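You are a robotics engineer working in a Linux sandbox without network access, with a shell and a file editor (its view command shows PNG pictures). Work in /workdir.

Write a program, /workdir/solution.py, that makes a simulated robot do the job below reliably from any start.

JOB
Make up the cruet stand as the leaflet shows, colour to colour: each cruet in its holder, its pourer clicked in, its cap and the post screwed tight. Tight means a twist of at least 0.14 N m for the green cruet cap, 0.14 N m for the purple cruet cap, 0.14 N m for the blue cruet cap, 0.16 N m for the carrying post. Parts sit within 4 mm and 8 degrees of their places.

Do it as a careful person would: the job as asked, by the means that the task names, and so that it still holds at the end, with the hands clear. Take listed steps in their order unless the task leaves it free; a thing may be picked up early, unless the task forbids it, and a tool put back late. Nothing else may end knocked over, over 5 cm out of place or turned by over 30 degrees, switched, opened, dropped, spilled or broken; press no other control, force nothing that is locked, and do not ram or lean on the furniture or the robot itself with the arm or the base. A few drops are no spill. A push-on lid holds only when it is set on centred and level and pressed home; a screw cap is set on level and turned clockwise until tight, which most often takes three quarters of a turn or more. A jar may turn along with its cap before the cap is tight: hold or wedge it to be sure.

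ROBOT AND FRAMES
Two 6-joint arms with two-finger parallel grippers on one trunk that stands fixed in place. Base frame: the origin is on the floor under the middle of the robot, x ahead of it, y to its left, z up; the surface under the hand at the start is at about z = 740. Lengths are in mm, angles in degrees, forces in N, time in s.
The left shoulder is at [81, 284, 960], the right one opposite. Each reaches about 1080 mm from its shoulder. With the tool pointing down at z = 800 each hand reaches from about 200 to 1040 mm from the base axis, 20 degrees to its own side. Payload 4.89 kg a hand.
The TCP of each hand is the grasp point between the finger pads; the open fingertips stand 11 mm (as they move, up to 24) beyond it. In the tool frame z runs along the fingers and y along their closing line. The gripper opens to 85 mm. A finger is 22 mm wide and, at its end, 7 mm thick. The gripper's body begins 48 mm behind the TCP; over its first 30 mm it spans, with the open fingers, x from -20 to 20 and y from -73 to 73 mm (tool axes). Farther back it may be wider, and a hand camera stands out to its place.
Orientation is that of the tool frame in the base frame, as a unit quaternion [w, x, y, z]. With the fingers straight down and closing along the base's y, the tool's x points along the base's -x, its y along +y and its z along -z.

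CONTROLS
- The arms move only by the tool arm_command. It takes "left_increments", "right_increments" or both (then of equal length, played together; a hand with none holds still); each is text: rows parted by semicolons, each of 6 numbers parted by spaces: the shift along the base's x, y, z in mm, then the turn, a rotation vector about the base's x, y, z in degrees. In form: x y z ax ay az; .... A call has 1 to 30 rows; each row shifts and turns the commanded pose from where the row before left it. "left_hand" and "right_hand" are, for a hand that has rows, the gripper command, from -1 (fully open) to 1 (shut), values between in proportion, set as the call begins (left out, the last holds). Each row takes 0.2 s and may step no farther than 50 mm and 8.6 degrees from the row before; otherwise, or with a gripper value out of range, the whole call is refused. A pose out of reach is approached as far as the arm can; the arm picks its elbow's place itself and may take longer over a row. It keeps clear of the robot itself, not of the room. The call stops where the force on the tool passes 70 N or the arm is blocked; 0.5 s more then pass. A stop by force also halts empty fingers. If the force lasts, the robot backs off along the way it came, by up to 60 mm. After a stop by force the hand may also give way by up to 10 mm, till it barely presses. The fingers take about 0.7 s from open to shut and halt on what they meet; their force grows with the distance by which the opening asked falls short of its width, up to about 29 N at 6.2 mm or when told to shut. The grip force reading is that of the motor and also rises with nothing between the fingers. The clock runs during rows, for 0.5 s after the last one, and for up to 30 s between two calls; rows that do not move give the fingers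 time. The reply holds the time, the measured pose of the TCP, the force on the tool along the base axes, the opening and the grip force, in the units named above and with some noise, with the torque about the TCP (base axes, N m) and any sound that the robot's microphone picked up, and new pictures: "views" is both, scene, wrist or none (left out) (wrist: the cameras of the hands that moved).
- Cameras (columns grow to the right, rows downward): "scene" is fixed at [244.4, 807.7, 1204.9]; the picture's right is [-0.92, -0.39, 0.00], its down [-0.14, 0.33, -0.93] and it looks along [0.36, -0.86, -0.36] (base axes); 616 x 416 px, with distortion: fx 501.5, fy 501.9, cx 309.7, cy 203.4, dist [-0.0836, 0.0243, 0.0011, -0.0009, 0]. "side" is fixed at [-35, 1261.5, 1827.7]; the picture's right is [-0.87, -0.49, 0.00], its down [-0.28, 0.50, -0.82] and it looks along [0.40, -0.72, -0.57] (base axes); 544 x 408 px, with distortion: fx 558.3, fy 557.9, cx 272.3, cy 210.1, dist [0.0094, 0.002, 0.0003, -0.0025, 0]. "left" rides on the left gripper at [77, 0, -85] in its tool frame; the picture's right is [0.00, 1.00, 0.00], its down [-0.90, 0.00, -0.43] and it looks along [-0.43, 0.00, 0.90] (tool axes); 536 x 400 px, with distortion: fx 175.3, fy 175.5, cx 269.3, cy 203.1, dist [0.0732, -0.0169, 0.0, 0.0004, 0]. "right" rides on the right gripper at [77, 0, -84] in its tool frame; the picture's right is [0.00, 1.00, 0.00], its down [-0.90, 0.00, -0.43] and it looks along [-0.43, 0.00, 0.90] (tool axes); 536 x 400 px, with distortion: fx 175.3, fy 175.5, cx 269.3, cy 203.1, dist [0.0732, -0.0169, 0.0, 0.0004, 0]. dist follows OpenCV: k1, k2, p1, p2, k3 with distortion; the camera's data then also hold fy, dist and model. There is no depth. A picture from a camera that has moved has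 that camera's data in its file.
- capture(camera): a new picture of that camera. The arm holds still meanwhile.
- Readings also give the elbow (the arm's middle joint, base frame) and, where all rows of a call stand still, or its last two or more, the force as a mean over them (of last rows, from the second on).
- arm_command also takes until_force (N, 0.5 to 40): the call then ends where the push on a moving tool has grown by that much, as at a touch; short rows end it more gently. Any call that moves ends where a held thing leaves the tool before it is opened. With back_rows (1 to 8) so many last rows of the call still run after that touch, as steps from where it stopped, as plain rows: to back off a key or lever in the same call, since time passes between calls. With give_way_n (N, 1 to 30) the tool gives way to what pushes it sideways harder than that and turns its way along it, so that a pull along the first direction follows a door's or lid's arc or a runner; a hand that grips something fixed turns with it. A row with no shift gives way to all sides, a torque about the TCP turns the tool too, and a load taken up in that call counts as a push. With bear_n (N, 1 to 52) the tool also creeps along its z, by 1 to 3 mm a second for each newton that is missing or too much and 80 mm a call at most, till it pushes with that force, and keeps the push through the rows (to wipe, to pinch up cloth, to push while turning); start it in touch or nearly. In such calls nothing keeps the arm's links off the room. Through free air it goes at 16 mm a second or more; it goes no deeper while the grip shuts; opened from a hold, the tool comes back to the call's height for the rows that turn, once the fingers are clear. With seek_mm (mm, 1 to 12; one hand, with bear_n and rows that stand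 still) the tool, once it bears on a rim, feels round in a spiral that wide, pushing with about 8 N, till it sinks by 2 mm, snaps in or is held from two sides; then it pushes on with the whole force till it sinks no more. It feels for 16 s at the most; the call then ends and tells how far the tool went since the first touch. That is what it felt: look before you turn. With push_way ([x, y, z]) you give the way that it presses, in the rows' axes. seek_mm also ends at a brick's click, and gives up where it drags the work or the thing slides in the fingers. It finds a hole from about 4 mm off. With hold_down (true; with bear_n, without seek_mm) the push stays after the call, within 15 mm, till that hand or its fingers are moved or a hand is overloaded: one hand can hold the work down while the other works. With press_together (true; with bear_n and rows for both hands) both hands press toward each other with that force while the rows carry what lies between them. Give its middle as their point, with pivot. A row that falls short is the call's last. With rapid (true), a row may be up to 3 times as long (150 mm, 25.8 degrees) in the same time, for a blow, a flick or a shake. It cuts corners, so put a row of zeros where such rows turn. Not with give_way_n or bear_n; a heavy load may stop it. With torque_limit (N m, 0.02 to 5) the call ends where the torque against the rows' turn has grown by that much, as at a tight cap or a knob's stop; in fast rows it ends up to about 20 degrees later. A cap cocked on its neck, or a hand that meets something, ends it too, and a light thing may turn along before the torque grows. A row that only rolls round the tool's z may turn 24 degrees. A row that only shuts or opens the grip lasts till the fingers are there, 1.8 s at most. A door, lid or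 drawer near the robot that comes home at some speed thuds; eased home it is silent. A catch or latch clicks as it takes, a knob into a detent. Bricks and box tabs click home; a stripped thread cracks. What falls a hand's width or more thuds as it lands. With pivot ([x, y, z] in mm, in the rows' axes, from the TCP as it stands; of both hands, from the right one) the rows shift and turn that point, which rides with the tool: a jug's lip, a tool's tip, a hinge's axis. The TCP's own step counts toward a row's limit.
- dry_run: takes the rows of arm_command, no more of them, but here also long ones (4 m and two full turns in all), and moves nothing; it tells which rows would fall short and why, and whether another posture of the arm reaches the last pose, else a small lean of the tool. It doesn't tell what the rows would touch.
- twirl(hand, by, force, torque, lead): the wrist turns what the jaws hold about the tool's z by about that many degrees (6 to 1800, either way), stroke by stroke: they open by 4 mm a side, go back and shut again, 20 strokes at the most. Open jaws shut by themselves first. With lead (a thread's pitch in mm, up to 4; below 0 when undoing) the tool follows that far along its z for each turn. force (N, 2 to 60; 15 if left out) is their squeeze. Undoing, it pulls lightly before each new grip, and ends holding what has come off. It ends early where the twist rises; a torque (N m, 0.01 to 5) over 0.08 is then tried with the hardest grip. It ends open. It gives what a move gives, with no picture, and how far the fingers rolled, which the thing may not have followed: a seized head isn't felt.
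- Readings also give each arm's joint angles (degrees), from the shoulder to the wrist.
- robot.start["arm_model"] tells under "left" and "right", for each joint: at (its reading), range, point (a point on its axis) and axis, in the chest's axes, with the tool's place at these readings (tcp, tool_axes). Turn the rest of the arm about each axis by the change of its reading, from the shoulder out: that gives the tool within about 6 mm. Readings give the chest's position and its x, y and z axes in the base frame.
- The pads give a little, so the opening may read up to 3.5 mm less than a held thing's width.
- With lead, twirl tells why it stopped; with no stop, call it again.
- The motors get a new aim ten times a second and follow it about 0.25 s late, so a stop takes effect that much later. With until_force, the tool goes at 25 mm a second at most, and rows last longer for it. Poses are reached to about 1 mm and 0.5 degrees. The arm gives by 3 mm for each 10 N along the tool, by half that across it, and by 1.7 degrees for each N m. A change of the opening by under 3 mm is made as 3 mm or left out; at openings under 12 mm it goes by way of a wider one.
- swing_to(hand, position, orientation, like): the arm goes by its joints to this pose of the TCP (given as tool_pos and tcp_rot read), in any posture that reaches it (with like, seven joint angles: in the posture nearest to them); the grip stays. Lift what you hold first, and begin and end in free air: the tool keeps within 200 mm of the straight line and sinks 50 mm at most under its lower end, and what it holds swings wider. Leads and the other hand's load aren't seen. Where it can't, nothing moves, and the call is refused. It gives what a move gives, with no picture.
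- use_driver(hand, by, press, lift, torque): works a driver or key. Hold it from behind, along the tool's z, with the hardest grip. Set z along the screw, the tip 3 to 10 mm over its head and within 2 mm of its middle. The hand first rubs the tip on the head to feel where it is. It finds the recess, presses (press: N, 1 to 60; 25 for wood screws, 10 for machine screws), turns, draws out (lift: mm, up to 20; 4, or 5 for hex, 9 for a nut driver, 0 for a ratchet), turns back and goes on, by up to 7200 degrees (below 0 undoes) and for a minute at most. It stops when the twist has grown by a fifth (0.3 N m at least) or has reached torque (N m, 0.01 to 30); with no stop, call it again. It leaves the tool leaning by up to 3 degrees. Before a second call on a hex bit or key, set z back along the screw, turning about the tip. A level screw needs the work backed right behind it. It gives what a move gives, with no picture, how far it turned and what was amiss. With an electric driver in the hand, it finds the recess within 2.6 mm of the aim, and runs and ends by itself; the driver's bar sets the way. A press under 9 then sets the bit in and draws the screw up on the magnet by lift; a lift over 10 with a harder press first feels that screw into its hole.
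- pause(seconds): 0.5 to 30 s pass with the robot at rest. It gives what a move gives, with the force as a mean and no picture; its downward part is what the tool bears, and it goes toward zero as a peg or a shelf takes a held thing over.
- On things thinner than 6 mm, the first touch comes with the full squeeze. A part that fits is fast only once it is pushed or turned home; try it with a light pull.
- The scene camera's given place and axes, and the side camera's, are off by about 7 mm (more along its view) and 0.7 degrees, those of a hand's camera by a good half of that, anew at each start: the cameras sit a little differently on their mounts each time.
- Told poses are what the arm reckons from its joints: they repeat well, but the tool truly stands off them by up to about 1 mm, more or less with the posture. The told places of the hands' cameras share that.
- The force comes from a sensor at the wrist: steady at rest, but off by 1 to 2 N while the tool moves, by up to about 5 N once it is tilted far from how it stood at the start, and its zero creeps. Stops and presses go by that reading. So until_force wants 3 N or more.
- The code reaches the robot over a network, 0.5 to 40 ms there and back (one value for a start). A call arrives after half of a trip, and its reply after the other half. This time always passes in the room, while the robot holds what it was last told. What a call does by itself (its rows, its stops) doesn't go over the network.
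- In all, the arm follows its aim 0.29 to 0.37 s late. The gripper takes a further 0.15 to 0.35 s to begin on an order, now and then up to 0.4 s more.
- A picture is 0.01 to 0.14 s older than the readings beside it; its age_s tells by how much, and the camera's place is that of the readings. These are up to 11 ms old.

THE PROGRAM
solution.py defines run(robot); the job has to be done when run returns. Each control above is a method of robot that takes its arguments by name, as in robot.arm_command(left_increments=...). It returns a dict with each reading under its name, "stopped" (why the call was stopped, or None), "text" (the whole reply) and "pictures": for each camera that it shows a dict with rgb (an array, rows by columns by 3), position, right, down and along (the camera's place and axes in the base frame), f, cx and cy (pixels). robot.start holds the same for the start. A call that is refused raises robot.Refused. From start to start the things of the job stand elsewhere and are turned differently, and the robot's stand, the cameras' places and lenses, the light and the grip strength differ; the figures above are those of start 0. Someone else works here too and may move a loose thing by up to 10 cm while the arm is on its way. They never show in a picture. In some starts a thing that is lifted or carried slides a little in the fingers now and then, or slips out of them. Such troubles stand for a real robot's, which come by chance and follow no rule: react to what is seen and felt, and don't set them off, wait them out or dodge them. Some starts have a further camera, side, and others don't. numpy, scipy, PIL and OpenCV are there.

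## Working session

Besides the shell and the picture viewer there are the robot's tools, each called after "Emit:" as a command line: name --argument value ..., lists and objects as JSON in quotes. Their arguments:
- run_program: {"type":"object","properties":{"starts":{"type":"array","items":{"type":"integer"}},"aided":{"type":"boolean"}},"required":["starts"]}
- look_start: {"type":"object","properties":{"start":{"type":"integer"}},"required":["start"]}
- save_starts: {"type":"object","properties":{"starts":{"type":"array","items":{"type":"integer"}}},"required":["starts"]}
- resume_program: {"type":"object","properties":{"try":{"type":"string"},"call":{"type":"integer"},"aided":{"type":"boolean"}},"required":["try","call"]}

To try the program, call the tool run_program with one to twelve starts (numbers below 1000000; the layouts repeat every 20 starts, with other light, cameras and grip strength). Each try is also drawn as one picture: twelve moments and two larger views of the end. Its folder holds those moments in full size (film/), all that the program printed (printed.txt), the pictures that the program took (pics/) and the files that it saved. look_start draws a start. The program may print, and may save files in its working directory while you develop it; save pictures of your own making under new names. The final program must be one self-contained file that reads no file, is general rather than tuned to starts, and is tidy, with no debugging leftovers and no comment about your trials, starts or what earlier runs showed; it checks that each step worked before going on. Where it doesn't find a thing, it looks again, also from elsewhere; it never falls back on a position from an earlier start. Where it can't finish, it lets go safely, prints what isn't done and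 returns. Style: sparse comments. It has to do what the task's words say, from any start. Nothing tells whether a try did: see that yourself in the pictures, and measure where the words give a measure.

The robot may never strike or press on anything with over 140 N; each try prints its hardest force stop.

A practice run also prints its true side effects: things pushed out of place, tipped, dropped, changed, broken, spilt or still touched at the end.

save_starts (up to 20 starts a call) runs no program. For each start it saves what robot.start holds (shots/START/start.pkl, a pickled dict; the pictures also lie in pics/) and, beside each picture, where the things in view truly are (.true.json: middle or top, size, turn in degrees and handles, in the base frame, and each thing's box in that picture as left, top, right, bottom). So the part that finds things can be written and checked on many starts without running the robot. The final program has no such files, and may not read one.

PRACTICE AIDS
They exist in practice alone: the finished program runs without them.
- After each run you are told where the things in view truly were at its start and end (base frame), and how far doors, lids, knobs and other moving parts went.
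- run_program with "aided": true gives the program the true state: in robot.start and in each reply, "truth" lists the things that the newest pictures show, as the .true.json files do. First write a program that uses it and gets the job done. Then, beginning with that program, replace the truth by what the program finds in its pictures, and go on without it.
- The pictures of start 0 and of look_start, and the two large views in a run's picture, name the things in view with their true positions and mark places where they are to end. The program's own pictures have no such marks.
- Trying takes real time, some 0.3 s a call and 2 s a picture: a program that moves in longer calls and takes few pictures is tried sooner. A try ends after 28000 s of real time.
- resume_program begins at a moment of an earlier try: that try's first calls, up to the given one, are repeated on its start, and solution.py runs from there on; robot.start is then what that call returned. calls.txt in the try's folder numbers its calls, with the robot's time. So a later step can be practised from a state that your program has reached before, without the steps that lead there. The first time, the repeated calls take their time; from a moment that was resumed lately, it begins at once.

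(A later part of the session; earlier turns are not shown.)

Emit:
run_program --starts '[93,83,84,85,100,102,107,108,110,111,112,114]' --aided true

```text
start 93: the program ran to its end; ended at 922 s after 417 calls; force stops 0; side effects: none; picture: runs/012_start93/film.png
truly, at the start (base frame, mm): cruet stand middle [741.0, -54.0, 758.0], turned -88.0 degrees; light soy cruet middle [711.0, 146.0, 800.0], turned -97.0 degrees; dark soy cruet middle [723.0, 246.0, 800.0], turned -97.0 degrees; vinegar cruet middle [810.0, 134.0, 800.0], turned -97.0 degrees; green pourer middle [705.0, -247.0, 758.0], turned 90.0 degrees; green cruet cap middle [800.0, -315.0, 764.0], turned 90.0 degrees; purple pourer middle [705.0, -315.0, 758.0], turned 90.0 degrees; purple cruet cap middle [800.0, -383.0, 764.0], turned 90.0 degrees; blue pourer middle [627.0, -320.0, 751.0], turned 155.0 degrees; blue cruet cap middle [800.0, -247.0, 764.0], turned 90.0 degrees; carrying post middle [828.0, 238.0, 839.0], turned 83.0 degrees; orange tray middle [755.0, -315.0, 747.0], turned -90.0 degrees; cream tray middle [767.0, 190.0, 752.0], turned -97.0 degrees
truly, at the end (base frame, mm): cruet stand middle [741.0, -54.0, 758.0], turned -88.0 degrees; light soy cruet middle [710.0, -4.0, 812.0], turned -61.0 degrees; dark soy cruet middle [713.0, -105.0, 812.0], turned -121.0 degrees; vinegar cruet middle [799.0, -52.0, 812.0], turned -91.0 degrees; green pourer middle [710.0, -4.0, 875.0], turned 115.0 degrees; green cruet cap middle [710.0, -4.0, 874.0], turned 85.0 degrees; purple pourer middle [713.0, -105.0, 875.0], turned 58.0 degrees; purple cruet cap middle [713.0, -105.0, 874.0], turned 87.0 degrees; blue pourer middle [799.0, -52.0, 875.0],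 turned 44.0 degrees; blue cruet cap middle [799.0, -52.0, 874.0], turned 88.0 degrees; carrying post middle [741.0, -54.0, 851.0], turned 86.0 degrees
the green cap is no longer where it was
The cruet stand is made up.

start 83: the program ran to its end; ended at 2162 s after 1476 calls; force stops 3, the hardest at 78 N; side effects: none; picture: runs/012_start83/film.png
truly, at the start (base frame, mm): cruet stand middle [602.0, -11.0, 758.0], turned -99.0 degrees; light soy cruet middle [557.0, 188.0, 800.0], turned -87.0 degrees; dark soy cruet middle [553.0, 288.0, 800.0], turned -87.0 degrees; vinegar cruet middle [657.0, 193.0, 800.0], turned -87.0 degrees; green pourer middle [559.0, -188.0, 758.0], turned 87.0 degrees; green cruet cap middle [650.0, -261.0, 764.0], turned 87.0 degrees; purple pourer middle [555.0, -256.0, 758.0], turned 87.0 degrees; purple cruet cap middle [646.0, -329.0, 764.0], turned 87.0 degrees; blue pourer middle [541.0, -349.0, 755.0], turned -30.0 degrees; blue cruet cap middle [654.0, -194.0, 764.0], turned 87.0 degrees; carrying post middle [657.0, 298.0, 839.0], turned 93.0 degrees; cream tray middle [605.0, 240.0, 752.0], turned -87.0 degrees; orange tray middle [605.0, -259.0, 747.0], turned -93.0 degrees; leaflet middle [841.0, -6.0, 873.0], turned -89.0 degrees
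truly, at the end (base frame, mm): cruet stand middle [603.0, -11.0, 758.0], turned -99.0 degrees; light soy cruet middle [578.0, 52.0, 815.0], turned -69.0 degrees; dark soy cruet middle [613.0, 3.0, 808.0], turned 141.0 degrees; vinegar cruet middle [662.0, -21.0, 813.0], turned -99.0 degrees; green pourer middle [574.0, 64.0, 876.0], turned 87.0 degrees; green cruet cap middle [412.0, -11.0, 760.0], turned 54.0 degrees; purple pourer middle [410.0, -151.0, 755.0], turned 78.0 degrees; purple cruet cap middle [646.0, -329.0, 764.0], turned 87.0 degrees; blue pourer middle [665.0, -21.0, 875.0], turned 97.0 degrees; blue cruet cap middle [665.0, -21.0, 875.0], turned 57.0 degrees; carrying post middle [405.0, 192.0, 835.0], turned 94.0 degrees; orange tray middle [605.0, -259.0, 747.0], turned -93.0 degrees; cream tray middle [605.0, 240.0, 752.0], turned -87.0 degrees
the right arm was stopped on its way
the right arm was stopped on its way
the purple pourer met no seat
the purple pourer met no seat
the purple pourer met no seat
the purple pourer met no seat
the purple pourer met no seat
the purple pourer met no seat
the purple pourer met no seat
the purple pourer met no seat
the purple pourer met no seat
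the purple pourer met no seat
the green cap could not be brought over its seat
the green cap could not be brought over its seat
the green cap could not be brought over its seat
the green cap could not be brought over its seat
the green cap could not be brought over its seat
the green cap could not be brought over its seat
the green cap could not be brought over its seat
the green cap could not be brought over its seat
the green cap could not be brought over its seat
the green cap could not be brought over its seat
the green cap could not be brought over its seat
the green cap could not be brought over its seat
the left hand met something on its way down
the left hand met something on its way down
the left hand met something on its way down
the left hand met something on its way down
the left hand met something on its way down
the left hand met something on its way down
the left hand met something on its way down
the left hand met something on its way down
the left hand met something on its way down
the left hand met something on its way down
the left hand met something on its way down
the left hand met something on its way down
Not done: post, green cap, purple cap, purple pourer

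start 84: the program ran to its end; ended at 899 s after 405 calls; force stops 0; side effects: none; picture: runs/012_start84/film.png
truly, at the start (base frame, mm): cruet stand middle [783.0, -14.0, 758.0], turned -101.0 degrees; light soy cruet middle [720.0, 186.0, 800.0], turned -91.0 degrees; dark soy cruet middle [723.0, 286.0, 800.0], turned -91.0 degrees; vinegar cruet middle [820.0, 184.0, 800.0], turned -91.0 degrees; green pourer middle [717.0, -189.0, 758.0], turned 88.0 degrees; green cruet cap middle [810.0, -260.0, 764.0], turned 88.0 degrees; purple pourer middle [715.0, -257.0, 758.0], turned 88.0 degrees; purple cruet cap middle [808.0, -328.0, 764.0], turned 88.0 degrees; blue pourer middle [501.0, -296.0, 751.0], turned 158.0 degrees; blue cruet cap middle [812.0, -192.0, 764.0], turned 88.0 degrees; carrying post middle [828.0, 288.0, 839.0], turned 89.0 degrees; cream tray middle [771.0, 235.0, 752.0], turned -91.0 degrees; orange tray middle [765.0, -259.0, 747.0], turned -92.0 degrees
truly, at the end (base frame, mm): cruet stand middle [784.0, -14.0, 758.0], turned -101.0 degrees; light soy cruet middle [764.0, 41.0, 812.0], turned -73.0 degrees; dark soy cruet middle [746.0, -58.0, 812.0], turned -133.0 degrees; vinegar cruet middle [841.0, -24.0, 812.0], turned -103.0 degrees; green pourer middle [764.0, 41.0, 875.0], turned 86.0 degrees; green cruet cap middle [764.0, 41.0, 874.0], turned 86.0 degrees; purple pourer middle [746.0, -58.0, 875.0], turned 57.0 degrees; purple cruet cap middle [746.0, -58.0, 874.0], turned 86.0 degrees; blue pourer middle [841.0, -24.0, 875.0], turned 63.0 degrees; blue cruet cap middle [841.0, -24.0, 874.0], turned 86.0 degrees; carrying post middle [784.0, -14.0, 851.0], turned 95.0 degrees
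The cruet stand is made up.

start 85: the program ran to its end; ended at 1000 s after 463 calls; force stops 0; side effects: none; picture: runs/012_start85/film.png
truly, at the start (base frame, mm): cruet stand middle [732.0, -33.0, 758.0], turned -91.0 degrees; light soy cruet middle [734.0, 211.0, 800.0], turned -96.0 degrees; dark soy cruet middle [743.0, 310.0, 800.0], turned -96.0 degrees; vinegar cruet middle [833.0, 201.0, 800.0], turned -96.0 degrees; green pourer middle [705.0, -197.0, 758.0], turned 90.0 degrees; green cruet cap middle [800.0, -265.0, 764.0], turned 90.0 degrees; purple pourer middle [705.0, -265.0, 758.0], turned 90.0 degrees; purple cruet cap middle [800.0, -333.0, 764.0], turned 90.0 degrees; blue pourer middle [697.0, -342.0, 755.0], turned 119.0 degrees; blue cruet cap middle [800.0, -197.0, 764.0], turned 90.0 degrees; carrying post middle [848.0, 305.0, 839.0], turned 84.0 degrees; cream tray middle [788.0, 256.0, 752.0], turned -96.0 degrees; orange tray middle [755.0, -265.0, 747.0], turned -90.0 degrees
truly, at the end (base frame, mm): cruet stand middle [732.0, -33.0, 758.0], turned -91.0 degrees; light soy cruet middle [705.0, 18.0, 812.0], turned 26.0 degrees; dark soy cruet middle [702.0, -83.0, 812.0], turned -124.0 degrees; vinegar cruet middle [790.0, -34.0, 812.0], turned -94.0 degrees; green pourer middle [705.0, 18.0, 875.0], turned 117.0 degrees; green cruet cap middle [705.0, 18.0, 874.0], turned 88.0 degrees; purple pourer middle [702.0, -83.0, 875.0], turned 57.0 degrees; purple cruet cap middle [702.0, -83.0, 874.0], turned 87.0 degrees; blue pourer middle [790.0, -34.0, 875.0], turned 72.0 degrees; blue cruet cap middle [790.0, -34.0, 874.0], turned 87.0 degrees; carrying post middle [732.0, -33.0, 851.0],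 turned 83.0 degrees
the green cruet left the fingers
The cruet stand is made up.

start 100: the program ran to its end; ended at 1113 s after 548 calls; force stops 0; side effects: none; picture: runs/012_start100/film.png
truly, at the start (base frame, mm): cruet stand middle [647.0, 73.0, 758.0], turned -96.0 degrees; light soy cruet middle [569.0, 269.0, 800.0], turned -81.0 degrees; dark soy cruet middle [553.0, 368.0, 800.0], turned -81.0 degrees; vinegar cruet middle [668.0, 286.0, 800.0], turned -81.0 degrees; green pourer middle [555.0, -97.0, 758.0], turned 90.0 degrees; green cruet cap middle [650.0, -165.0, 764.0], turned 90.0 degrees; purple pourer middle [555.0, -165.0, 758.0], turned 90.0 degrees; purple cruet cap middle [650.0, -233.0, 764.0], turned 90.0 degrees; blue pourer middle [559.0, -314.0, 751.0], turned 126.0 degrees; blue cruet cap middle [650.0, -97.0, 764.0], turned 90.0 degrees; carrying post middle [655.0, 390.0, 839.0], turned 99.0 degrees; orange tray middle [605.0, -165.0, 747.0], turned -90.0 degrees; cream tray middle [610.0, 327.0, 752.0], turned -81.0 degrees; leaflet middle [880.0, 85.0, 873.0], turned -90.0 degrees
truly, at the end (base frame, mm): cruet stand middle [648.0, 73.0, 758.0], turned -96.0 degrees; light soy cruet middle [624.0, 126.0, 812.0], turned -69.0 degrees; dark soy cruet middle [613.0, 26.0, 812.0], turned -129.0 degrees; vinegar cruet middle [705.0, 67.0, 812.0], turned -99.0 degrees; green pourer middle [624.0, 126.0, 875.0], turned 117.0 degrees; green cruet cap middle [624.0, 126.0, 874.0], turned 87.0 degrees; purple pourer middle [613.0, 26.0, 875.0], turned 58.0 degrees; purple cruet cap middle [613.0, 26.0, 874.0], turned 87.0 degrees; blue cruet cap middle [705.0, 67.0, 874.0], turned 86.0 degrees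; carrying post middle [648.0, 73.0, 851.0], turned 109.0 degrees; cream tray middle [610.0, 327.0, 752.0], turned -81.0 degrees; orange tray middle [605.0, -165.0, 747.0], turned -90.0 degrees
the blue pourer does not go in
the blue pourer does not go in
The cruet stand is made up.

start 102: the program ran to its end; ended at 935 s after 429 calls; force stops 0; side effects: none; picture: runs/012_start102/film.png
truly, at the start (base frame, mm): cruet stand middle [606.0, -52.0, 758.0], turned 84.0 degrees; light soy cruet middle [605.0, 135.0, 800.0], turned -90.0 degrees; dark soy cruet middle [605.0, 235.0, 800.0], turned -90.0 degrees; vinegar cruet middle [705.0, 135.0, 800.0], turned -90.0 degrees; green pourer middle [610.0, -243.0, 758.0], turned 94.0 degrees; green cruet cap middle [709.0, -305.0, 764.0], turned 94.0 degrees; purple pourer middle [615.0, -311.0, 758.0], turned 94.0 degrees; purple cruet cap middle [714.0, -372.0, 764.0], turned 94.0 degrees; blue pourer middle [578.0, -347.0, 755.0], turned -56.0 degrees; blue cruet cap middle [705.0, -237.0, 764.0], turned 94.0 degrees; carrying post middle [710.0, 240.0, 839.0], turned 90.0 degrees; cream tray middle [655.0, 185.0, 752.0], turned -90.0 degrees; orange tray middle [664.0, -307.0, 747.0], turned -86.0 degrees
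truly, at the end (base frame, mm): cruet stand middle [607.0, -52.0, 758.0], turned 84.0 degrees; light soy cruet middle [630.0, -105.0, 812.0], turned -69.0 degrees; dark soy cruet middle [641.0, -6.0, 812.0], turned -129.0 degrees; vinegar cruet middle [549.0, -46.0, 812.0], turned -99.0 degrees; green pourer middle [630.0, -105.0, 875.0], turned 121.0 degrees; green cruet cap middle [630.0, -105.0, 874.0], turned 92.0 degrees; purple pourer middle [641.0, -6.0, 875.0], turned 61.0 degrees; purple cruet cap middle [641.0, -6.0, 874.0], turned 91.0 degrees; blue pourer middle [549.0, -46.0, 875.0], turned -149.0 degrees; blue cruet cap middle [549.0, -46.0, 874.0], turned 98.0 degrees; carrying post middle [607.0, -52.0, 851.0], turned 104.0 degrees; orange tray middle [664.0, -307.0, 747.0], turned -86.0 degrees; cream tray middle [655.0, 185.0, 752.0], turned -90.0 degrees
the blue pourer left the fingers
The cruet stand is made up.

start 107: the program ran to its end; ended at 1383 s after 823 calls; force stops 1, the hardest at 74 N; side effects: none; picture: runs/012_start107/film.png
truly, at the start (base frame, mm): cruet stand middle [599.0, -62.0, 758.0], turned -89.0 degrees; light soy cruet middle [557.0, 143.0, 800.0], turned -89.0 degrees; dark soy cruet middle [555.0, 243.0, 800.0], turned -89.0 degrees; vinegar cruet middle [657.0, 144.0, 800.0], turned -89.0 degrees; green pourer middle [571.0, -233.0, 758.0], turned 85.0 degrees; green cruet cap middle [660.0, -308.0, 764.0], turned 85.0 degrees; purple pourer middle [566.0, -300.0, 758.0], turned 85.0 degrees; purple cruet cap middle [655.0, -376.0, 764.0], turned 85.0 degrees; blue pourer middle [465.0, -434.0, 751.0], turned -23.0 degrees; blue cruet cap middle [666.0, -240.0, 764.0], turned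 85.0 degrees; carrying post middle [660.0, 249.0, 839.0], turned 91.0 degrees; orange tray middle [616.0, -304.0, 747.0], turned -95.0 degrees; cream tray middle [606.0, 193.0, 752.0], turned -89.0 degrees; leaflet middle [863.0, -98.0, 873.0], turned -87.0 degrees
truly, at the end (base frame, mm): cruet stand middle [600.0, -63.0, 758.0], turned -90.0 degrees; light soy cruet middle [523.0, 47.0, 776.0], turned 121.0 degrees; dark soy cruet middle [572.0, -113.0, 812.0], turned -122.0 degrees; vinegar cruet middle [658.0, -62.0, 812.0], turned -92.0 degrees; green pourer middle [412.0, -150.0, 755.0], turned 86.0 degrees; green cruet cap middle [660.0, -308.0, 764.0], turned 85.0 degrees; purple pourer middle [572.0, -113.0, 875.0], turned 54.0 degrees; purple cruet cap middle [572.0, -113.0, 874.0], turned 83.0 degrees; blue pourer middle [658.0, -62.0, 875.0], turned 88.0 degrees; blue cruet cap middle [658.0, -62.0, 874.0], turned 82.0 degrees; carrying post middle [600.0, -63.0, 851.0], turned 95.0 degrees; orange tray middle [616.0, -304.0, 747.0], turned -95.0 degrees; cream tray middle [606.0, 193.0, 752.0], turned -89.0 degrees
the right arm was stopped on its way
the green pourer does not go in
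the green pourer met no seat
the green pourer met no seat
the green pourer met no seat
the green pourer met no seat
the green pourer met no seat
the green pourer met no seat
the green pourer met no seat
the green pourer met no seat
the green pourer met no seat
the green pourer met no seat
Not done: green cap, green pourer

start 108: the program ran to its end; ended at 1356 s after 767 calls; force stops 0; side effects: cruet post is still touched; picture: runs/012_start108/film.png
truly, at the start (base frame, mm): cruet stand middle [741.0, -61.0, 758.0], turned -102.0 degrees; light soy cruet middle [663.0, 149.0, 800.0], turned -95.0 degrees; dark soy cruet middle [671.0, 248.0, 800.0], turned -95.0 degrees; vinegar cruet middle [763.0, 141.0, 800.0], turned -95.0 degrees; green pourer middle [655.0, -247.0, 758.0], turned 90.0 degrees; green cruet cap middle [750.0, -315.0, 764.0], turned 90.0 degrees; purple pourer middle [655.0, -315.0, 758.0], turned 90.0 degrees; purple cruet cap middle [750.0, -383.0, 764.0], turned 90.0 degrees; blue pourer middle [668.0, -447.0, 751.0], turned -23.0 degrees; blue cruet cap middle [750.0, -247.0, 764.0], turned 90.0 degrees; carrying post middle [776.0, 245.0, 839.0], turned 85.0 degrees; orange tray middle [705.0, -315.0, 747.0], turned -90.0 degrees; cream tray middle [717.0, 194.0, 752.0], turned -95.0 degrees
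truly, at the end (base frame, mm): cruet stand middle [503.0, -149.0, 758.0], turned -59.0 degrees; light soy cruet middle [452.0, -121.0, 813.0], turned -28.0 degrees; dark soy cruet middle [505.0, -207.0, 813.0], turned -91.0 degrees; vinegar cruet middle [553.0, -119.0, 813.0], turned -61.0 degrees; green pourer middle [452.0, -121.0, 875.0], turned 140.0 degrees; green cruet cap middle [745.0, -316.0, 764.0], turned 97.0 degrees; purple pourer middle [505.0, -207.0, 875.0], turned 103.0 degrees; purple cruet cap middle [505.0, -207.0, 874.0], turned 131.0 degrees; blue pourer middle [553.0, -119.0, 875.0], turned 108.0 degrees; blue cruet cap middle [553.0, -119.0, 874.0], turned 131.0 degrees; carrying post middle [503.0, -149.0, 854.0], turned 135.0 degrees; orange tray middle [700.0, -322.0, 747.0], turned -83.0 degrees
the right arm was stopped on its way
the right arm was stopped on its way
the right arm was stopped on its way
the right arm was stopped on its way
the right arm was stopped on its way
the right arm was stopped on its way
the right arm was stopped on its way
the right arm was stopped on its way
the right arm was stopped on its way
the right arm was stopped on its way
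the right arm was stopped on its way
the green pourer did not click
the post did not screw down
the right hand met something on its way down
the right hand met something on its way down
the right hand met something on its way down
the right hand met something on its way down
Giving up: the right hand could not be freed
the right hand met something on its way down
Not done: post, green cap, green pourer

start 110: the program ran to its end; ended at 1413 s after 828 calls; force stops 1, the hardest at 77 N; side effects: none; picture: runs/012_start110/film.png
truly, at the start (base frame, mm): cruet stand middle [702.0, -57.0, 758.0], turned -98.0 degrees; light soy cruet middle [655.0, 135.0, 800.0], turned -90.0 degrees; dark soy cruet middle [655.0, 235.0, 800.0], turned -90.0 degrees; vinegar cruet middle [755.0, 135.0, 800.0], turned -90.0 degrees; green pourer middle [668.0, -243.0, 758.0], turned 87.0 degrees; green cruet cap middle [759.0, -316.0, 764.0], turned 87.0 degrees; purple pourer middle [664.0, -310.0, 758.0], turned 87.0 degrees; purple cruet cap middle [755.0, -384.0, 764.0], turned 87.0 degrees; blue pourer middle [658.0, -392.0, 755.0], turned -170.0 degrees; blue cruet cap middle [763.0, -248.0, 764.0], turned 87.0 degrees; carrying post middle [760.0, 240.0, 839.0], turned 90.0 degrees; cream tray middle [705.0, 185.0, 752.0], turned -90.0 degrees; orange tray middle [714.0, -313.0, 747.0], turned -93.0 degrees
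truly, at the end (base frame, mm): cruet stand middle [703.0, -57.0, 758.0], turned -98.0 degrees; light soy cruet middle [681.0, -4.0, 812.0], turned -70.0 degrees; dark soy cruet middle [594.0, -154.0, 762.0], turned 64.0 degrees; vinegar cruet middle [760.0, -65.0, 812.0], turned -100.0 degrees; green pourer middle [681.0, -4.0, 875.0], turned 86.0 degrees; green cruet cap middle [681.0, -4.0, 874.0], turned 84.0 degrees; purple pourer middle [491.0, -150.0, 755.0], turned 86.0 degrees; purple cruet cap middle [755.0, -384.0, 764.0], turned 87.0 degrees; blue pourer middle [760.0, -65.0, 875.0], turned 99.0 degrees; blue cruet cap middle [760.0, -65.0, 874.0], turned 83.0 degrees; carrying post middle [703.0, -57.0, 851.0], turned 95.0 degrees; orange tray middle [714.0, -315.0, 747.0], turned -93.0 degrees
the right arm was stopped on its way
the purple pourer does not go in
the right arm was stopped on its way
the purple pourer met no seat
the purple pourer met no seat
the purple pourer met no seat
the purple pourer met no seat
the purple pourer met no seat
the purple pourer met no seat
the purple pourer met no seat
the purple pourer met no seat
the purple pourer met no seat
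the purple pourer met no seat
Not done: purple cap, purple pourer

start 111: the program ran to its end; ended at 1012 s after 496 calls; force stops 0; side effects: none; picture: runs/012_start111/film.png
truly, at the start (base frame, mm): cruet stand middle [679.0, -80.0, 758.0], turned -88.0 degrees; light soy cruet middle [614.0, 135.0, 800.0], turned -91.0 degrees; dark soy cruet middle [615.0, 235.0, 800.0], turned -91.0 degrees; vinegar cruet middle [714.0, 134.0, 800.0], turned -91.0 degrees; green pourer middle [605.0, -247.0, 758.0], turned 90.0 degrees; green cruet cap middle [700.0, -315.0, 764.0], turned 90.0 degrees; purple pourer middle [605.0, -315.0, 758.0], turned 90.0 degrees; purple cruet cap middle [700.0, -383.0, 764.0], turned 90.0 degrees; blue pourer middle [500.0, -362.0, 751.0], turned -47.0 degrees; blue cruet cap middle [700.0, -247.0, 764.0], turned 90.0 degrees; carrying post middle [720.0, 239.0, 839.0], turned 89.0 degrees; cream tray middle [664.0, 185.0, 752.0], turned -91.0 degrees; orange tray middle [655.0, -315.0, 747.0], turned -90.0 degrees
truly, at the end (base frame, mm): cruet stand middle [679.0, -79.0, 758.0], turned -88.0 degrees; light soy cruet middle [648.0, -30.0, 812.0], turned -60.0 degrees; dark soy cruet middle [652.0, -131.0, 812.0], turned -120.0 degrees; vinegar cruet middle [737.0, -77.0, 812.0], turned -90.0 degrees; green pourer middle [648.0, -30.0, 875.0], turned 121.0 degrees; green cruet cap middle [648.0, -30.0, 874.0], turned 117.0 degrees; purple pourer middle [652.0, -131.0, 875.0], turned 57.0 degrees; purple cruet cap middle [652.0, -131.0, 874.0], turned 88.0 degrees; blue pourer middle [737.0, -77.0, 875.0], turned 109.0 degrees; blue cruet cap middle [737.0, -77.0, 874.0], turned 87.0 degrees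; carrying post middle [679.0, -79.0, 851.0], turned 94.0 degrees; orange tray middle [655.0, -315.0, 747.0], turned -90.0 degrees; cream tray middle [664.0, 185.0, 752.0], turned -91.0 degrees
the blue pourer does not go in
The cruet stand is made up.

start 112: the program ran to its end; ended at 1097 s after 551 calls; force stops 0; side effects: none; picture: runs/012_start112/film.png
truly, at the start (base frame, mm): cruet stand middle [631.0, -10.0, 758.0], turned -95.0 degrees; light soy cruet middle [554.0, 189.0, 800.0], turned -89.0 degrees; dark soy cruet middle [551.0, 289.0, 800.0], turned -89.0 degrees; vinegar cruet middle [654.0, 191.0, 800.0], turned -89.0 degrees; green pourer middle [570.0, -205.0, 758.0], turned 80.0 degrees; green cruet cap middle [652.0, -288.0, 764.0], turned 80.0 degrees; purple pourer middle [558.0, -272.0, 758.0], turned 80.0 degrees; purple cruet cap middle [640.0, -355.0, 764.0], turned 80.0 degrees; blue pourer middle [466.0, -378.0, 751.0], turned -84.0 degrees; blue cruet cap middle [664.0, -221.0, 764.0], turned 80.0 degrees; carrying post middle [656.0, 296.0, 839.0], turned 91.0 degrees; cream tray middle [603.0, 240.0, 752.0], turned -89.0 degrees; orange tray middle [608.0, -280.0, 747.0], turned -100.0 degrees; leaflet middle [860.0, 44.0, 873.0], turned -90.0 degrees
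truly, at the end (base frame, mm): cruet stand middle [631.0, -10.0, 758.0], turned -95.0 degrees; light soy cruet middle [607.0, 42.0, 812.0], turned -68.0 degrees; dark soy cruet middle [597.0, -58.0, 812.0], turned -128.0 degrees; vinegar cruet middle [689.0, -16.0, 812.0], turned -98.0 degrees; green pourer middle [607.0, 42.0, 875.0], turned 107.0 degrees; green cruet cap middle [607.0, 42.0, 874.0], turned 44.0 degrees; purple pourer middle [597.0, -58.0, 875.0], turned 48.0 degrees; purple cruet cap middle [597.0, -58.0, 874.0], turned 77.0 degrees; blue pourer middle [689.0, -16.0, 875.0], turned 76.0 degrees; blue cruet cap middle [689.0, -16.0, 874.0], turned 47.0 degrees; carrying post middle [631.0, -10.0, 851.0], turned 96.0 degrees; orange tray middle [608.0, -280.0, 747.0], turned -100.0 degrees; cream tray middle [603.0, 240.0, 752.0], turned -89.0 degrees
the blue pourer does not go in
the blue pourer does not go in
The cruet stand is made up.

start 114: the program ran to its end; ended at 926 s after 404 calls; force stops 0; side effects: none; picture: runs/012_start114/film.png
truly, at the start (base frame, mm): cruet stand middle [705.0, 36.0, 758.0], turned 11.0 degrees; light soy cruet middle [707.0, 233.0, 800.0], turned -91.0 degrees; dark soy cruet middle [710.0, 333.0, 800.0], turned -91.0 degrees; vinegar cruet middle [807.0, 231.0, 800.0], turned -91.0 degrees; green pourer middle [705.0, -147.0, 758.0], turned 90.0 degrees; green cruet cap middle [800.0, -215.0, 764.0], turned 90.0 degrees; purple pourer middle [705.0, -215.0, 758.0], turned 90.0 degrees; purple cruet cap middle [800.0, -283.0, 764.0], turned 90.0 degrees; blue pourer middle [604.0, -263.0, 751.0], turned 36.0 degrees; blue cruet cap middle [800.0, -147.0, 764.0], turned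 90.0 degrees; carrying post middle [815.0, 336.0, 839.0], turned 89.0 degrees; cream tray middle [759.0, 282.0, 752.0], turned -91.0 degrees; orange tray middle [755.0, -215.0, 747.0], turned -90.0 degrees; leaflet middle [991.0, 91.0, 873.0], turned -92.0 degrees
truly, at the end (base frame, mm): cruet stand middle [705.0, 36.0, 758.0], turned 11.0 degrees; light soy cruet middle [661.0, -2.0, 812.0], turned -52.0 degrees; dark soy cruet middle [760.0, 17.0, 812.0], turned -112.0 degrees; vinegar cruet middle [694.0, 93.0, 812.0], turned -82.0 degrees; green pourer middle [661.0, -2.0, 875.0], turned 118.0 degrees; green cruet cap middle [661.0, -2.0, 874.0], turned 118.0 degrees; purple pourer middle [760.0, 17.0, 875.0], turned 84.0 degrees; purple cruet cap middle [760.0, 17.0, 874.0], turned 88.0 degrees; blue pourer middle [694.0, 93.0, 875.0], turned 64.0 degrees; blue cruet cap middle [694.0, 93.0, 874.0], turned 87.0 degrees; carrying post middle [705.0, 36.0, 851.0], turned 93.0 degrees
The cruet stand is made up.
```

```bash
cd /workdir; for s in 83 107 110 108; do echo "=== $s"; n=$(grep -n TROUBLE runs/012_start$s/log.txt | head -1 | cut -d: -f1); sed -n "$((n-16)),$((n+6))p" runs/012_start$s/log.txt | cut -c1-220; done
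```

```text
=== 83
 264.9       fit orange tray [47, 48] q 0.76 moved [0.  0.2 0. ] rot [ 0.   0.  -0.1] err [ 1.1 -0.3  0. ] tilt 0/0
 267.9       fit purple pourer [49] q 0.79 moved [ 0.1 -0.   0. ] rot [0. 0. 0.] err [0.1 0.2 1.3] tilt 0/0
 270.5   feel False at [ 555.9 -256.7  778.3] from goal [ 0.9 -0.9 -0.5] F [-0.2  0.4 -0.3]
 270.5       fit purple pourer [50] q 0.82 moved [-0.3 -0.2  0. ] rot [0. 0. 0.] err [-0.3 -0.   1.3] tilt 0/0
 270.5       fit purple pourer [47, 48, 50] q 0.83 moved [-0.2 -0.1  0. ] rot [0. 0. 0.] err [-0.2  0.1  1.3] tilt 0/0
 273.0       fit-held purple pourer [51] q 0.68 moved [ 0.1 -0.5  0.4] rot [0. 0. 0.] err [-0.3  0.8 -0.1] tilt 0/1
 273.0   took purple pourer right yaw 0 tilt 0 w 22.8 load [ 1.1 -0.  33.5] call 166
 278.1       fit-held purple pourer [52] q 0.76 moved [-0.   0.  -0.5] rot [0. 0. 0.] err [-1.   0.9  0.6] tilt 0/1
 278.1       fit-held purple pourer [52] q 0.76 moved [ 0.  -0.  -0.6] rot [0. 0. 0.] err [-1.   0.9  0.6] tilt 0/1
 278.1       fit-held purple pourer [52] q 0.76 moved [ 0.1  0.  -0.5] rot [ 0.   0.7 -0. ] err [-1.1  0.9  0.6] tilt 0/1
 278.1       fit stand [52] q 0.74 moved [0.1 0.5 0. ] rot [ 0.   0.  -0.1] err [ 0.3  0.7 -1. ] tilt 0/0
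 278.1   aim [566.5 -57.1 893. ] yaw -30 tilt -0 load err [-0.6  1.3  1. ] tilt 0/1 base err [-0.5  0.5 -0.5] tilt 0/0
 281.6   feel True at [567.  -57.1 895.5] from goal [ 1.6 -0.4 18.5] F [-0.4  1.   1.7]
 287.7   feel True at [565.6 -56.7 903.6] from goal [-0.3 -0.1  9.8] F [-0.7  0.5  1.2]
 294.0     heard: snap
 295.3     stopped: stopped in row 4 (right hand): the held thing left the tool; the commanded pose is now the measured one
 295.3 TROUBLE the right arm was stopped on its way call 181
 302.3     search purple pourer [53, 54] q 0.94 alt 0.00 err [-0.4  0.6 -0.6] tilt 0/0 cpu 0.2
 305.1       fit purple pourer [55] q 0.91 moved [0.1 0.1 0. ] rot [0. 0. 0.] err [-0.3  0.8 -0.6] tilt 0/0
 307.7   feel False at [567.2 -56.2 893.3] from goal [ 0.6  0.1 -0.6] F [-0.6  0.   0.5]
 307.7       fit purple pourer [56] q 0.79 moved [ 0.6 -0.   0. ] rot [0. 0. 0.] err [ 0.2  0.6 -0.6] tilt 0/0
 307.7       fit purple pourer [53, 54, 56] q 0.86 moved [ 0.1 -0.1  0.2] rot [0. 0. 0.] err [-0.3  0.6 -0.4] tilt 0/0
 310.0       fit-held purple pourer [57] q 0.91 moved [ 0.1 -0.5  0.3] rot [0. 0. 0.] err [-0.4  0.5 -0.7] tilt 0/0
=== 107
 209.8       fit green pourer [39] q 0.82 moved [-0.  -0.1  0. ] rot [0. 0. 0.] err [ 0.  -0.8  0.8] tilt 0/0
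 212.2   feel False at [ 571.4 -233.9  777.9] from goal [ 0.3 -0.2 -0.4] F [ 0.4 -0.4  0. ]
 212.2       fit green pourer [40] q 0.68 moved [-0.1  0.1  0. ] rot [0. 0. 0.] err [-0.1 -0.5  0.8] tilt 0/0
 212.2       fit green pourer [37, 38, 40] q 0.78 moved [-0.4  0.1  0.4] rot [0. 0. 0.] err [-0.3 -0.6  1.2] tilt 0/0
 213.7       fit-held green pourer [41] q 0.80 moved [ 0.1 -0.7  0.4] rot [0. 0. 0.] err [-0.4 -0.7 -0.2] tilt 0/1
 213.7   took green pourer right yaw 0 tilt 0 w 22.7 load [ 0.8  0.  33.3] call 131
 221.6       fit stand [42, 43] q 0.62 moved [1.  0.2 0. ] rot [ 0.   0.  -0.2] err [ 0.  -1.1 -0.5] tilt 0/0
 224.0       fit-held green pourer [44] q 0.72 moved [-0.  -0.   0.2] rot [0. 0. 0.] err [ 0.1 -1.  -0.1] tilt 0/1
 224.0       fit-held green pourer [44] q 0.72 moved [-0.  -0.   0.2] rot [0. 0. 0.] err [ 0.1 -1.  -0.1] tilt 0/1
 224.0       fit-held green pourer [44] q 0.73 moved [-0.2  0.   0.4] rot [-0.   1.1 -0. ] err [ 0.2 -0.9 -0.3] tilt 1/1
 224.0       fit stand [44] q 0.73 moved [ 0.4 -0.3  0. ] rot [ 0.  0. -0.] err [ 0.4 -1.4 -0.5] tilt 0/0
 224.0   aim [570.4 -13.3 894. ] yaw 30 tilt 0 load err [-0.2 -0.3  0.3] tilt 0/1 base err [-0.3 -0.6 -0. ] tilt 0/0
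 227.6   feel True at [570.9 -13.4 895.1] from goal [ 0.6 -1.2 17.1] F [-0.1 -0.5  0.8]
 233.4   feel True at [569.9 -13.9 903.6] from goal [-0.2 -0.2  9.3] F [ 0.2 -0.4  1. ]
 239.4     heard: snap
 240.8     stopped: stopped in row 5 (right hand): the held thing left the tool; the commanded pose is now the measured one
 240.8 TROUBLE the right arm was stopped on its way call 150
 247.5     search green pourer [45, 46] q 0.85 alt 0.00 err [ 0.  -0.4  0.2] tilt 0/0 cpu 0.2
 250.6       fit green pourer [47] q 0.91 moved [ 0.4 -0.3  0. ] rot [0. 0. 0.] err [ 0.4 -0.8  0.2] tilt 0/0
 253.0   feel False at [570.5 -13.8 894.7] from goal [ 0.5 -0.3 -0. ] F [-0.4 -0.2  0.5]
 253.0       fit green pourer [48] q 0.86 moved [ 0.5 -0.1  0. ] rot [0. 0. 0.] err [ 0.5 -0.5  0.2] tilt 0/0
 253.0       fit green pourer [45, 46, 48] q 0.85 moved [ 0.  -0.1  0.3] rot [0. 0. 0.] err [ 0.  -0.5  0.6] tilt 0/0
 255.2       fit-held green pourer [49] q 0.95 moved [-0.1 -0.7 -0.4] rot [0. 0. 0.] err [-0.9 -0.3  0.9] tilt 0/1
=== 110
 264.0       fit purple pourer [49] q 0.83 moved [ 0.4 -0.1  0. ] rot [0. 0. 0.] err [ 0.3 -1.1 -0.1] tilt 0/0
 266.5   feel False at [ 664.  -310.3  776.9] from goal [ 0.1  0.7 -0.5] F [ 0.1 -0.1  0.1]
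 266.5       fit purple pourer [50] q 0.71 moved [0.8 0.  0. ] rot [0. 0. 0.] err [ 0.7 -1.  -0.1] tilt 0/0
 266.5       fit purple pourer [47, 48, 50] q 0.78 moved [-0.2  0.   0.6] rot [0. 0. 0.] err [-0.3 -1.   0.4] tilt 0/0
 268.1       fit-held purple pourer [51] q 0.54 moved [ 0.2 -1.2  0.4] rot [0. 0. 0.] err [-0.5 -0.5 -0.9] tilt 0/0
 268.1   took purple pourer right yaw 0 tilt 0 w 22.8 load [ 0.4  0.  33.2] call 165
 273.0       fit-held purple pourer [52] q 0.85 moved [-0.  0. -1.] rot [0. 0. 0.] err [-1.2  0.2  0.7] tilt 0/0
 273.0       fit-held purple pourer [52] q 0.88 moved [-0.  0. -1.] rot [0. 0. 0.] err [-1.2  0.2  0.7] tilt 0/0
 273.0       fit-held purple pourer [52] q 0.84 moved [ 0.6  0.  -1.8] rot [-0.  -0.1  0. ] err [-1.7  0.4  1.5] tilt 0/0
 273.0       fit stand [52] q 0.72 moved [ 0.6 -0.   0. ] rot [0. 0. 0.] err [ 0.2 -0.9 -0.3] tilt 0/0
 273.0   aim [ 665.6 -104.4  892.8] yaw -30 tilt -0 load err [-0.5  1.1  1. ] tilt 0/0 base err [-0.8 -0.2  0.2] tilt 0/0
 276.7   feel True at [ 665.9 -103.3  894.4] from goal [-0.   1.4 17.6] F [-0.4 -0.5  1.7]
 282.6   feel True at [ 664.8 -103.9  902.9] from goal [-0.8 -0.7  8.5] F [-0.2 -0.6  0.4]
 283.6     off [0.3 0.1 2.9] at [ 665.1 -103.8  902.8]
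 288.5     heard: snap
 290.0     stopped: stopped in row 5 (right hand): the held thing left the tool; the commanded pose is now the measured one
 290.0 TROUBLE the right arm was stopped on its way call 180
 297.8     search purple pourer [53, 54] q 0.92 alt 0.33 err [ 0.2 -0.6 -1.2] tilt 0/0 cpu 0.2
 300.3       fit purple pourer [55] q 0.88 moved [0.3 0.5 0. ] rot [0. 0. 0.] err [ 0.5 -0.1 -1.2] tilt 0/0
 302.8   feel False at [ 667.2 -103.9  893.7] from goal [-0.   0.6  0.4] F [0.  0.  0.5]
 302.8       fit purple pourer [56] q 0.85 moved [0.3 0.2 0. ] rot [0. 0. 0.] err [ 0.6 -0.4 -1.2] tilt 0/0
 302.8       fit purple pourer [53, 54, 56] q 0.88 moved [-0.   0.1  0.2] rot [0. 0. 0.] err [ 0.2 -0.4 -1. ] tilt 0/0
 304.3       fit-held purple pourer [57] q 0.68 moved [ 0.  -1.1 -0.1] rot [0. 0. 0.] err [ 0.2  0.1 -0.9] tilt 0/0
=== 108
 211.2   feel False at [ 655.2 -245.8  777.4] from goal [ 0.4  1.3 -0.2] F [-0.8  0.3  0.4]
 211.2       fit green pourer [40] q 0.74 moved [0.5 0.2 0. ] rot [0. 0. 0.] err [0.3 0.1 0.1] tilt 0/0
 211.2       fit green pourer [37, 38, 40] q 0.78 moved [0.  0.2 0.4] rot [0. 0. 0.] err [-0.2  0.1  0.5] tilt 0/0
 212.7       fit-held green pourer [41] q 0.73 moved [ 0.   0.3 -0. ] rot [0. 0. 0.] err [-0.2 -0.6 -0.5] tilt 0/1
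 212.7   took green pourer right yaw 0 tilt 0 w 22.8 load [ 0.5  0.1 33.5] call 128
 220.3       fit stand [42, 43] q 0.64 moved [ 0.1 -1.5  0. ] rot [ 0.   0.  -0.3] err [ 0.7 -0.7 -0.5] tilt 0/0
 222.8       fit-held green pourer [44] q 0.88 moved [ 0.  0. -0.] rot [0. 0. 0.] err [-0.3 -0.3 -0.2] tilt 0/1
 222.8       fit-held green pourer [44] q 0.86 moved [0. 0. 0.] rot [0. 0. 0.] err [-0.3 -0.3 -0.2] tilt 0/1
 222.8       fit-held green pourer [44] q 0.85 moved [-0.  -0.   0.2] rot [0.  0.1 0. ] err [-0.3 -0.3 -0.4] tilt 0/1
 222.8       fit stand [44] q 0.81 moved [-0.2  0.4  0. ] rot [ 0.   0.  -0.1] err [ 0.5 -0.4 -0.5] tilt 0/0
 222.8   aim [724.2  -6.  894. ] yaw 0 tilt 0 load err [-0.3 -0.6 -0.2] tilt 0/1 base err [-0.3 -0.9 -0. ] tilt 0/0
 226.4   feel True at [724.7  -5.4 894.6] from goal [ 0.8  1.8 16.6] F [-0.6 -0.7  1.4]
 232.7   feel True at [724.2  -5.  903.3] from goal [-0.1  0.5  9. ] F [0.  0.2 1.4]
 233.7     off [ 0.  -0.1  2.8] at [724.2  -5.1 903.1]
 238.4     heard: snap
 239.8     stopped: stopped in row 5 (right hand): the held thing left the tool; the commanded pose is now the measured one
 239.8 TROUBLE the right arm was stopped on its way call 147
 246.9     search green pourer [45, 46] q 0.86 alt 0.00 err [-0.6 -0.6  0.5] tilt 0/0 cpu 0.2
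 249.4       fit green pourer [47] q 0.87 moved [ 0.5 -0.2  0. ] rot [0. 0. 0.] err [-0.1 -0.8  0.5] tilt 0/0
 251.8   feel False at [723.7  -5.2 894.9] from goal [ 0.3  0.3 -0.1] F [-0.4 -0.4  0.5]
 251.8       fit green pourer [48] q 0.95 moved [0.4 0.1 0. ] rot [0. 0. 0.] err [-0.1 -0.6  0.5] tilt 0/0
 251.8       fit green pourer [45, 46, 48] q 0.88 moved [0.1 0.  0.2] rot [0. 0. 0.] err [-0.5 -0.6  0.7] tilt 0/0
 253.9       fit-held green pourer [49] q 0.92 moved [ 0.1  0.4 -0. ] rot [0. 0. 0.] err [-0.5  0.2  0.8] tilt 0/0
```

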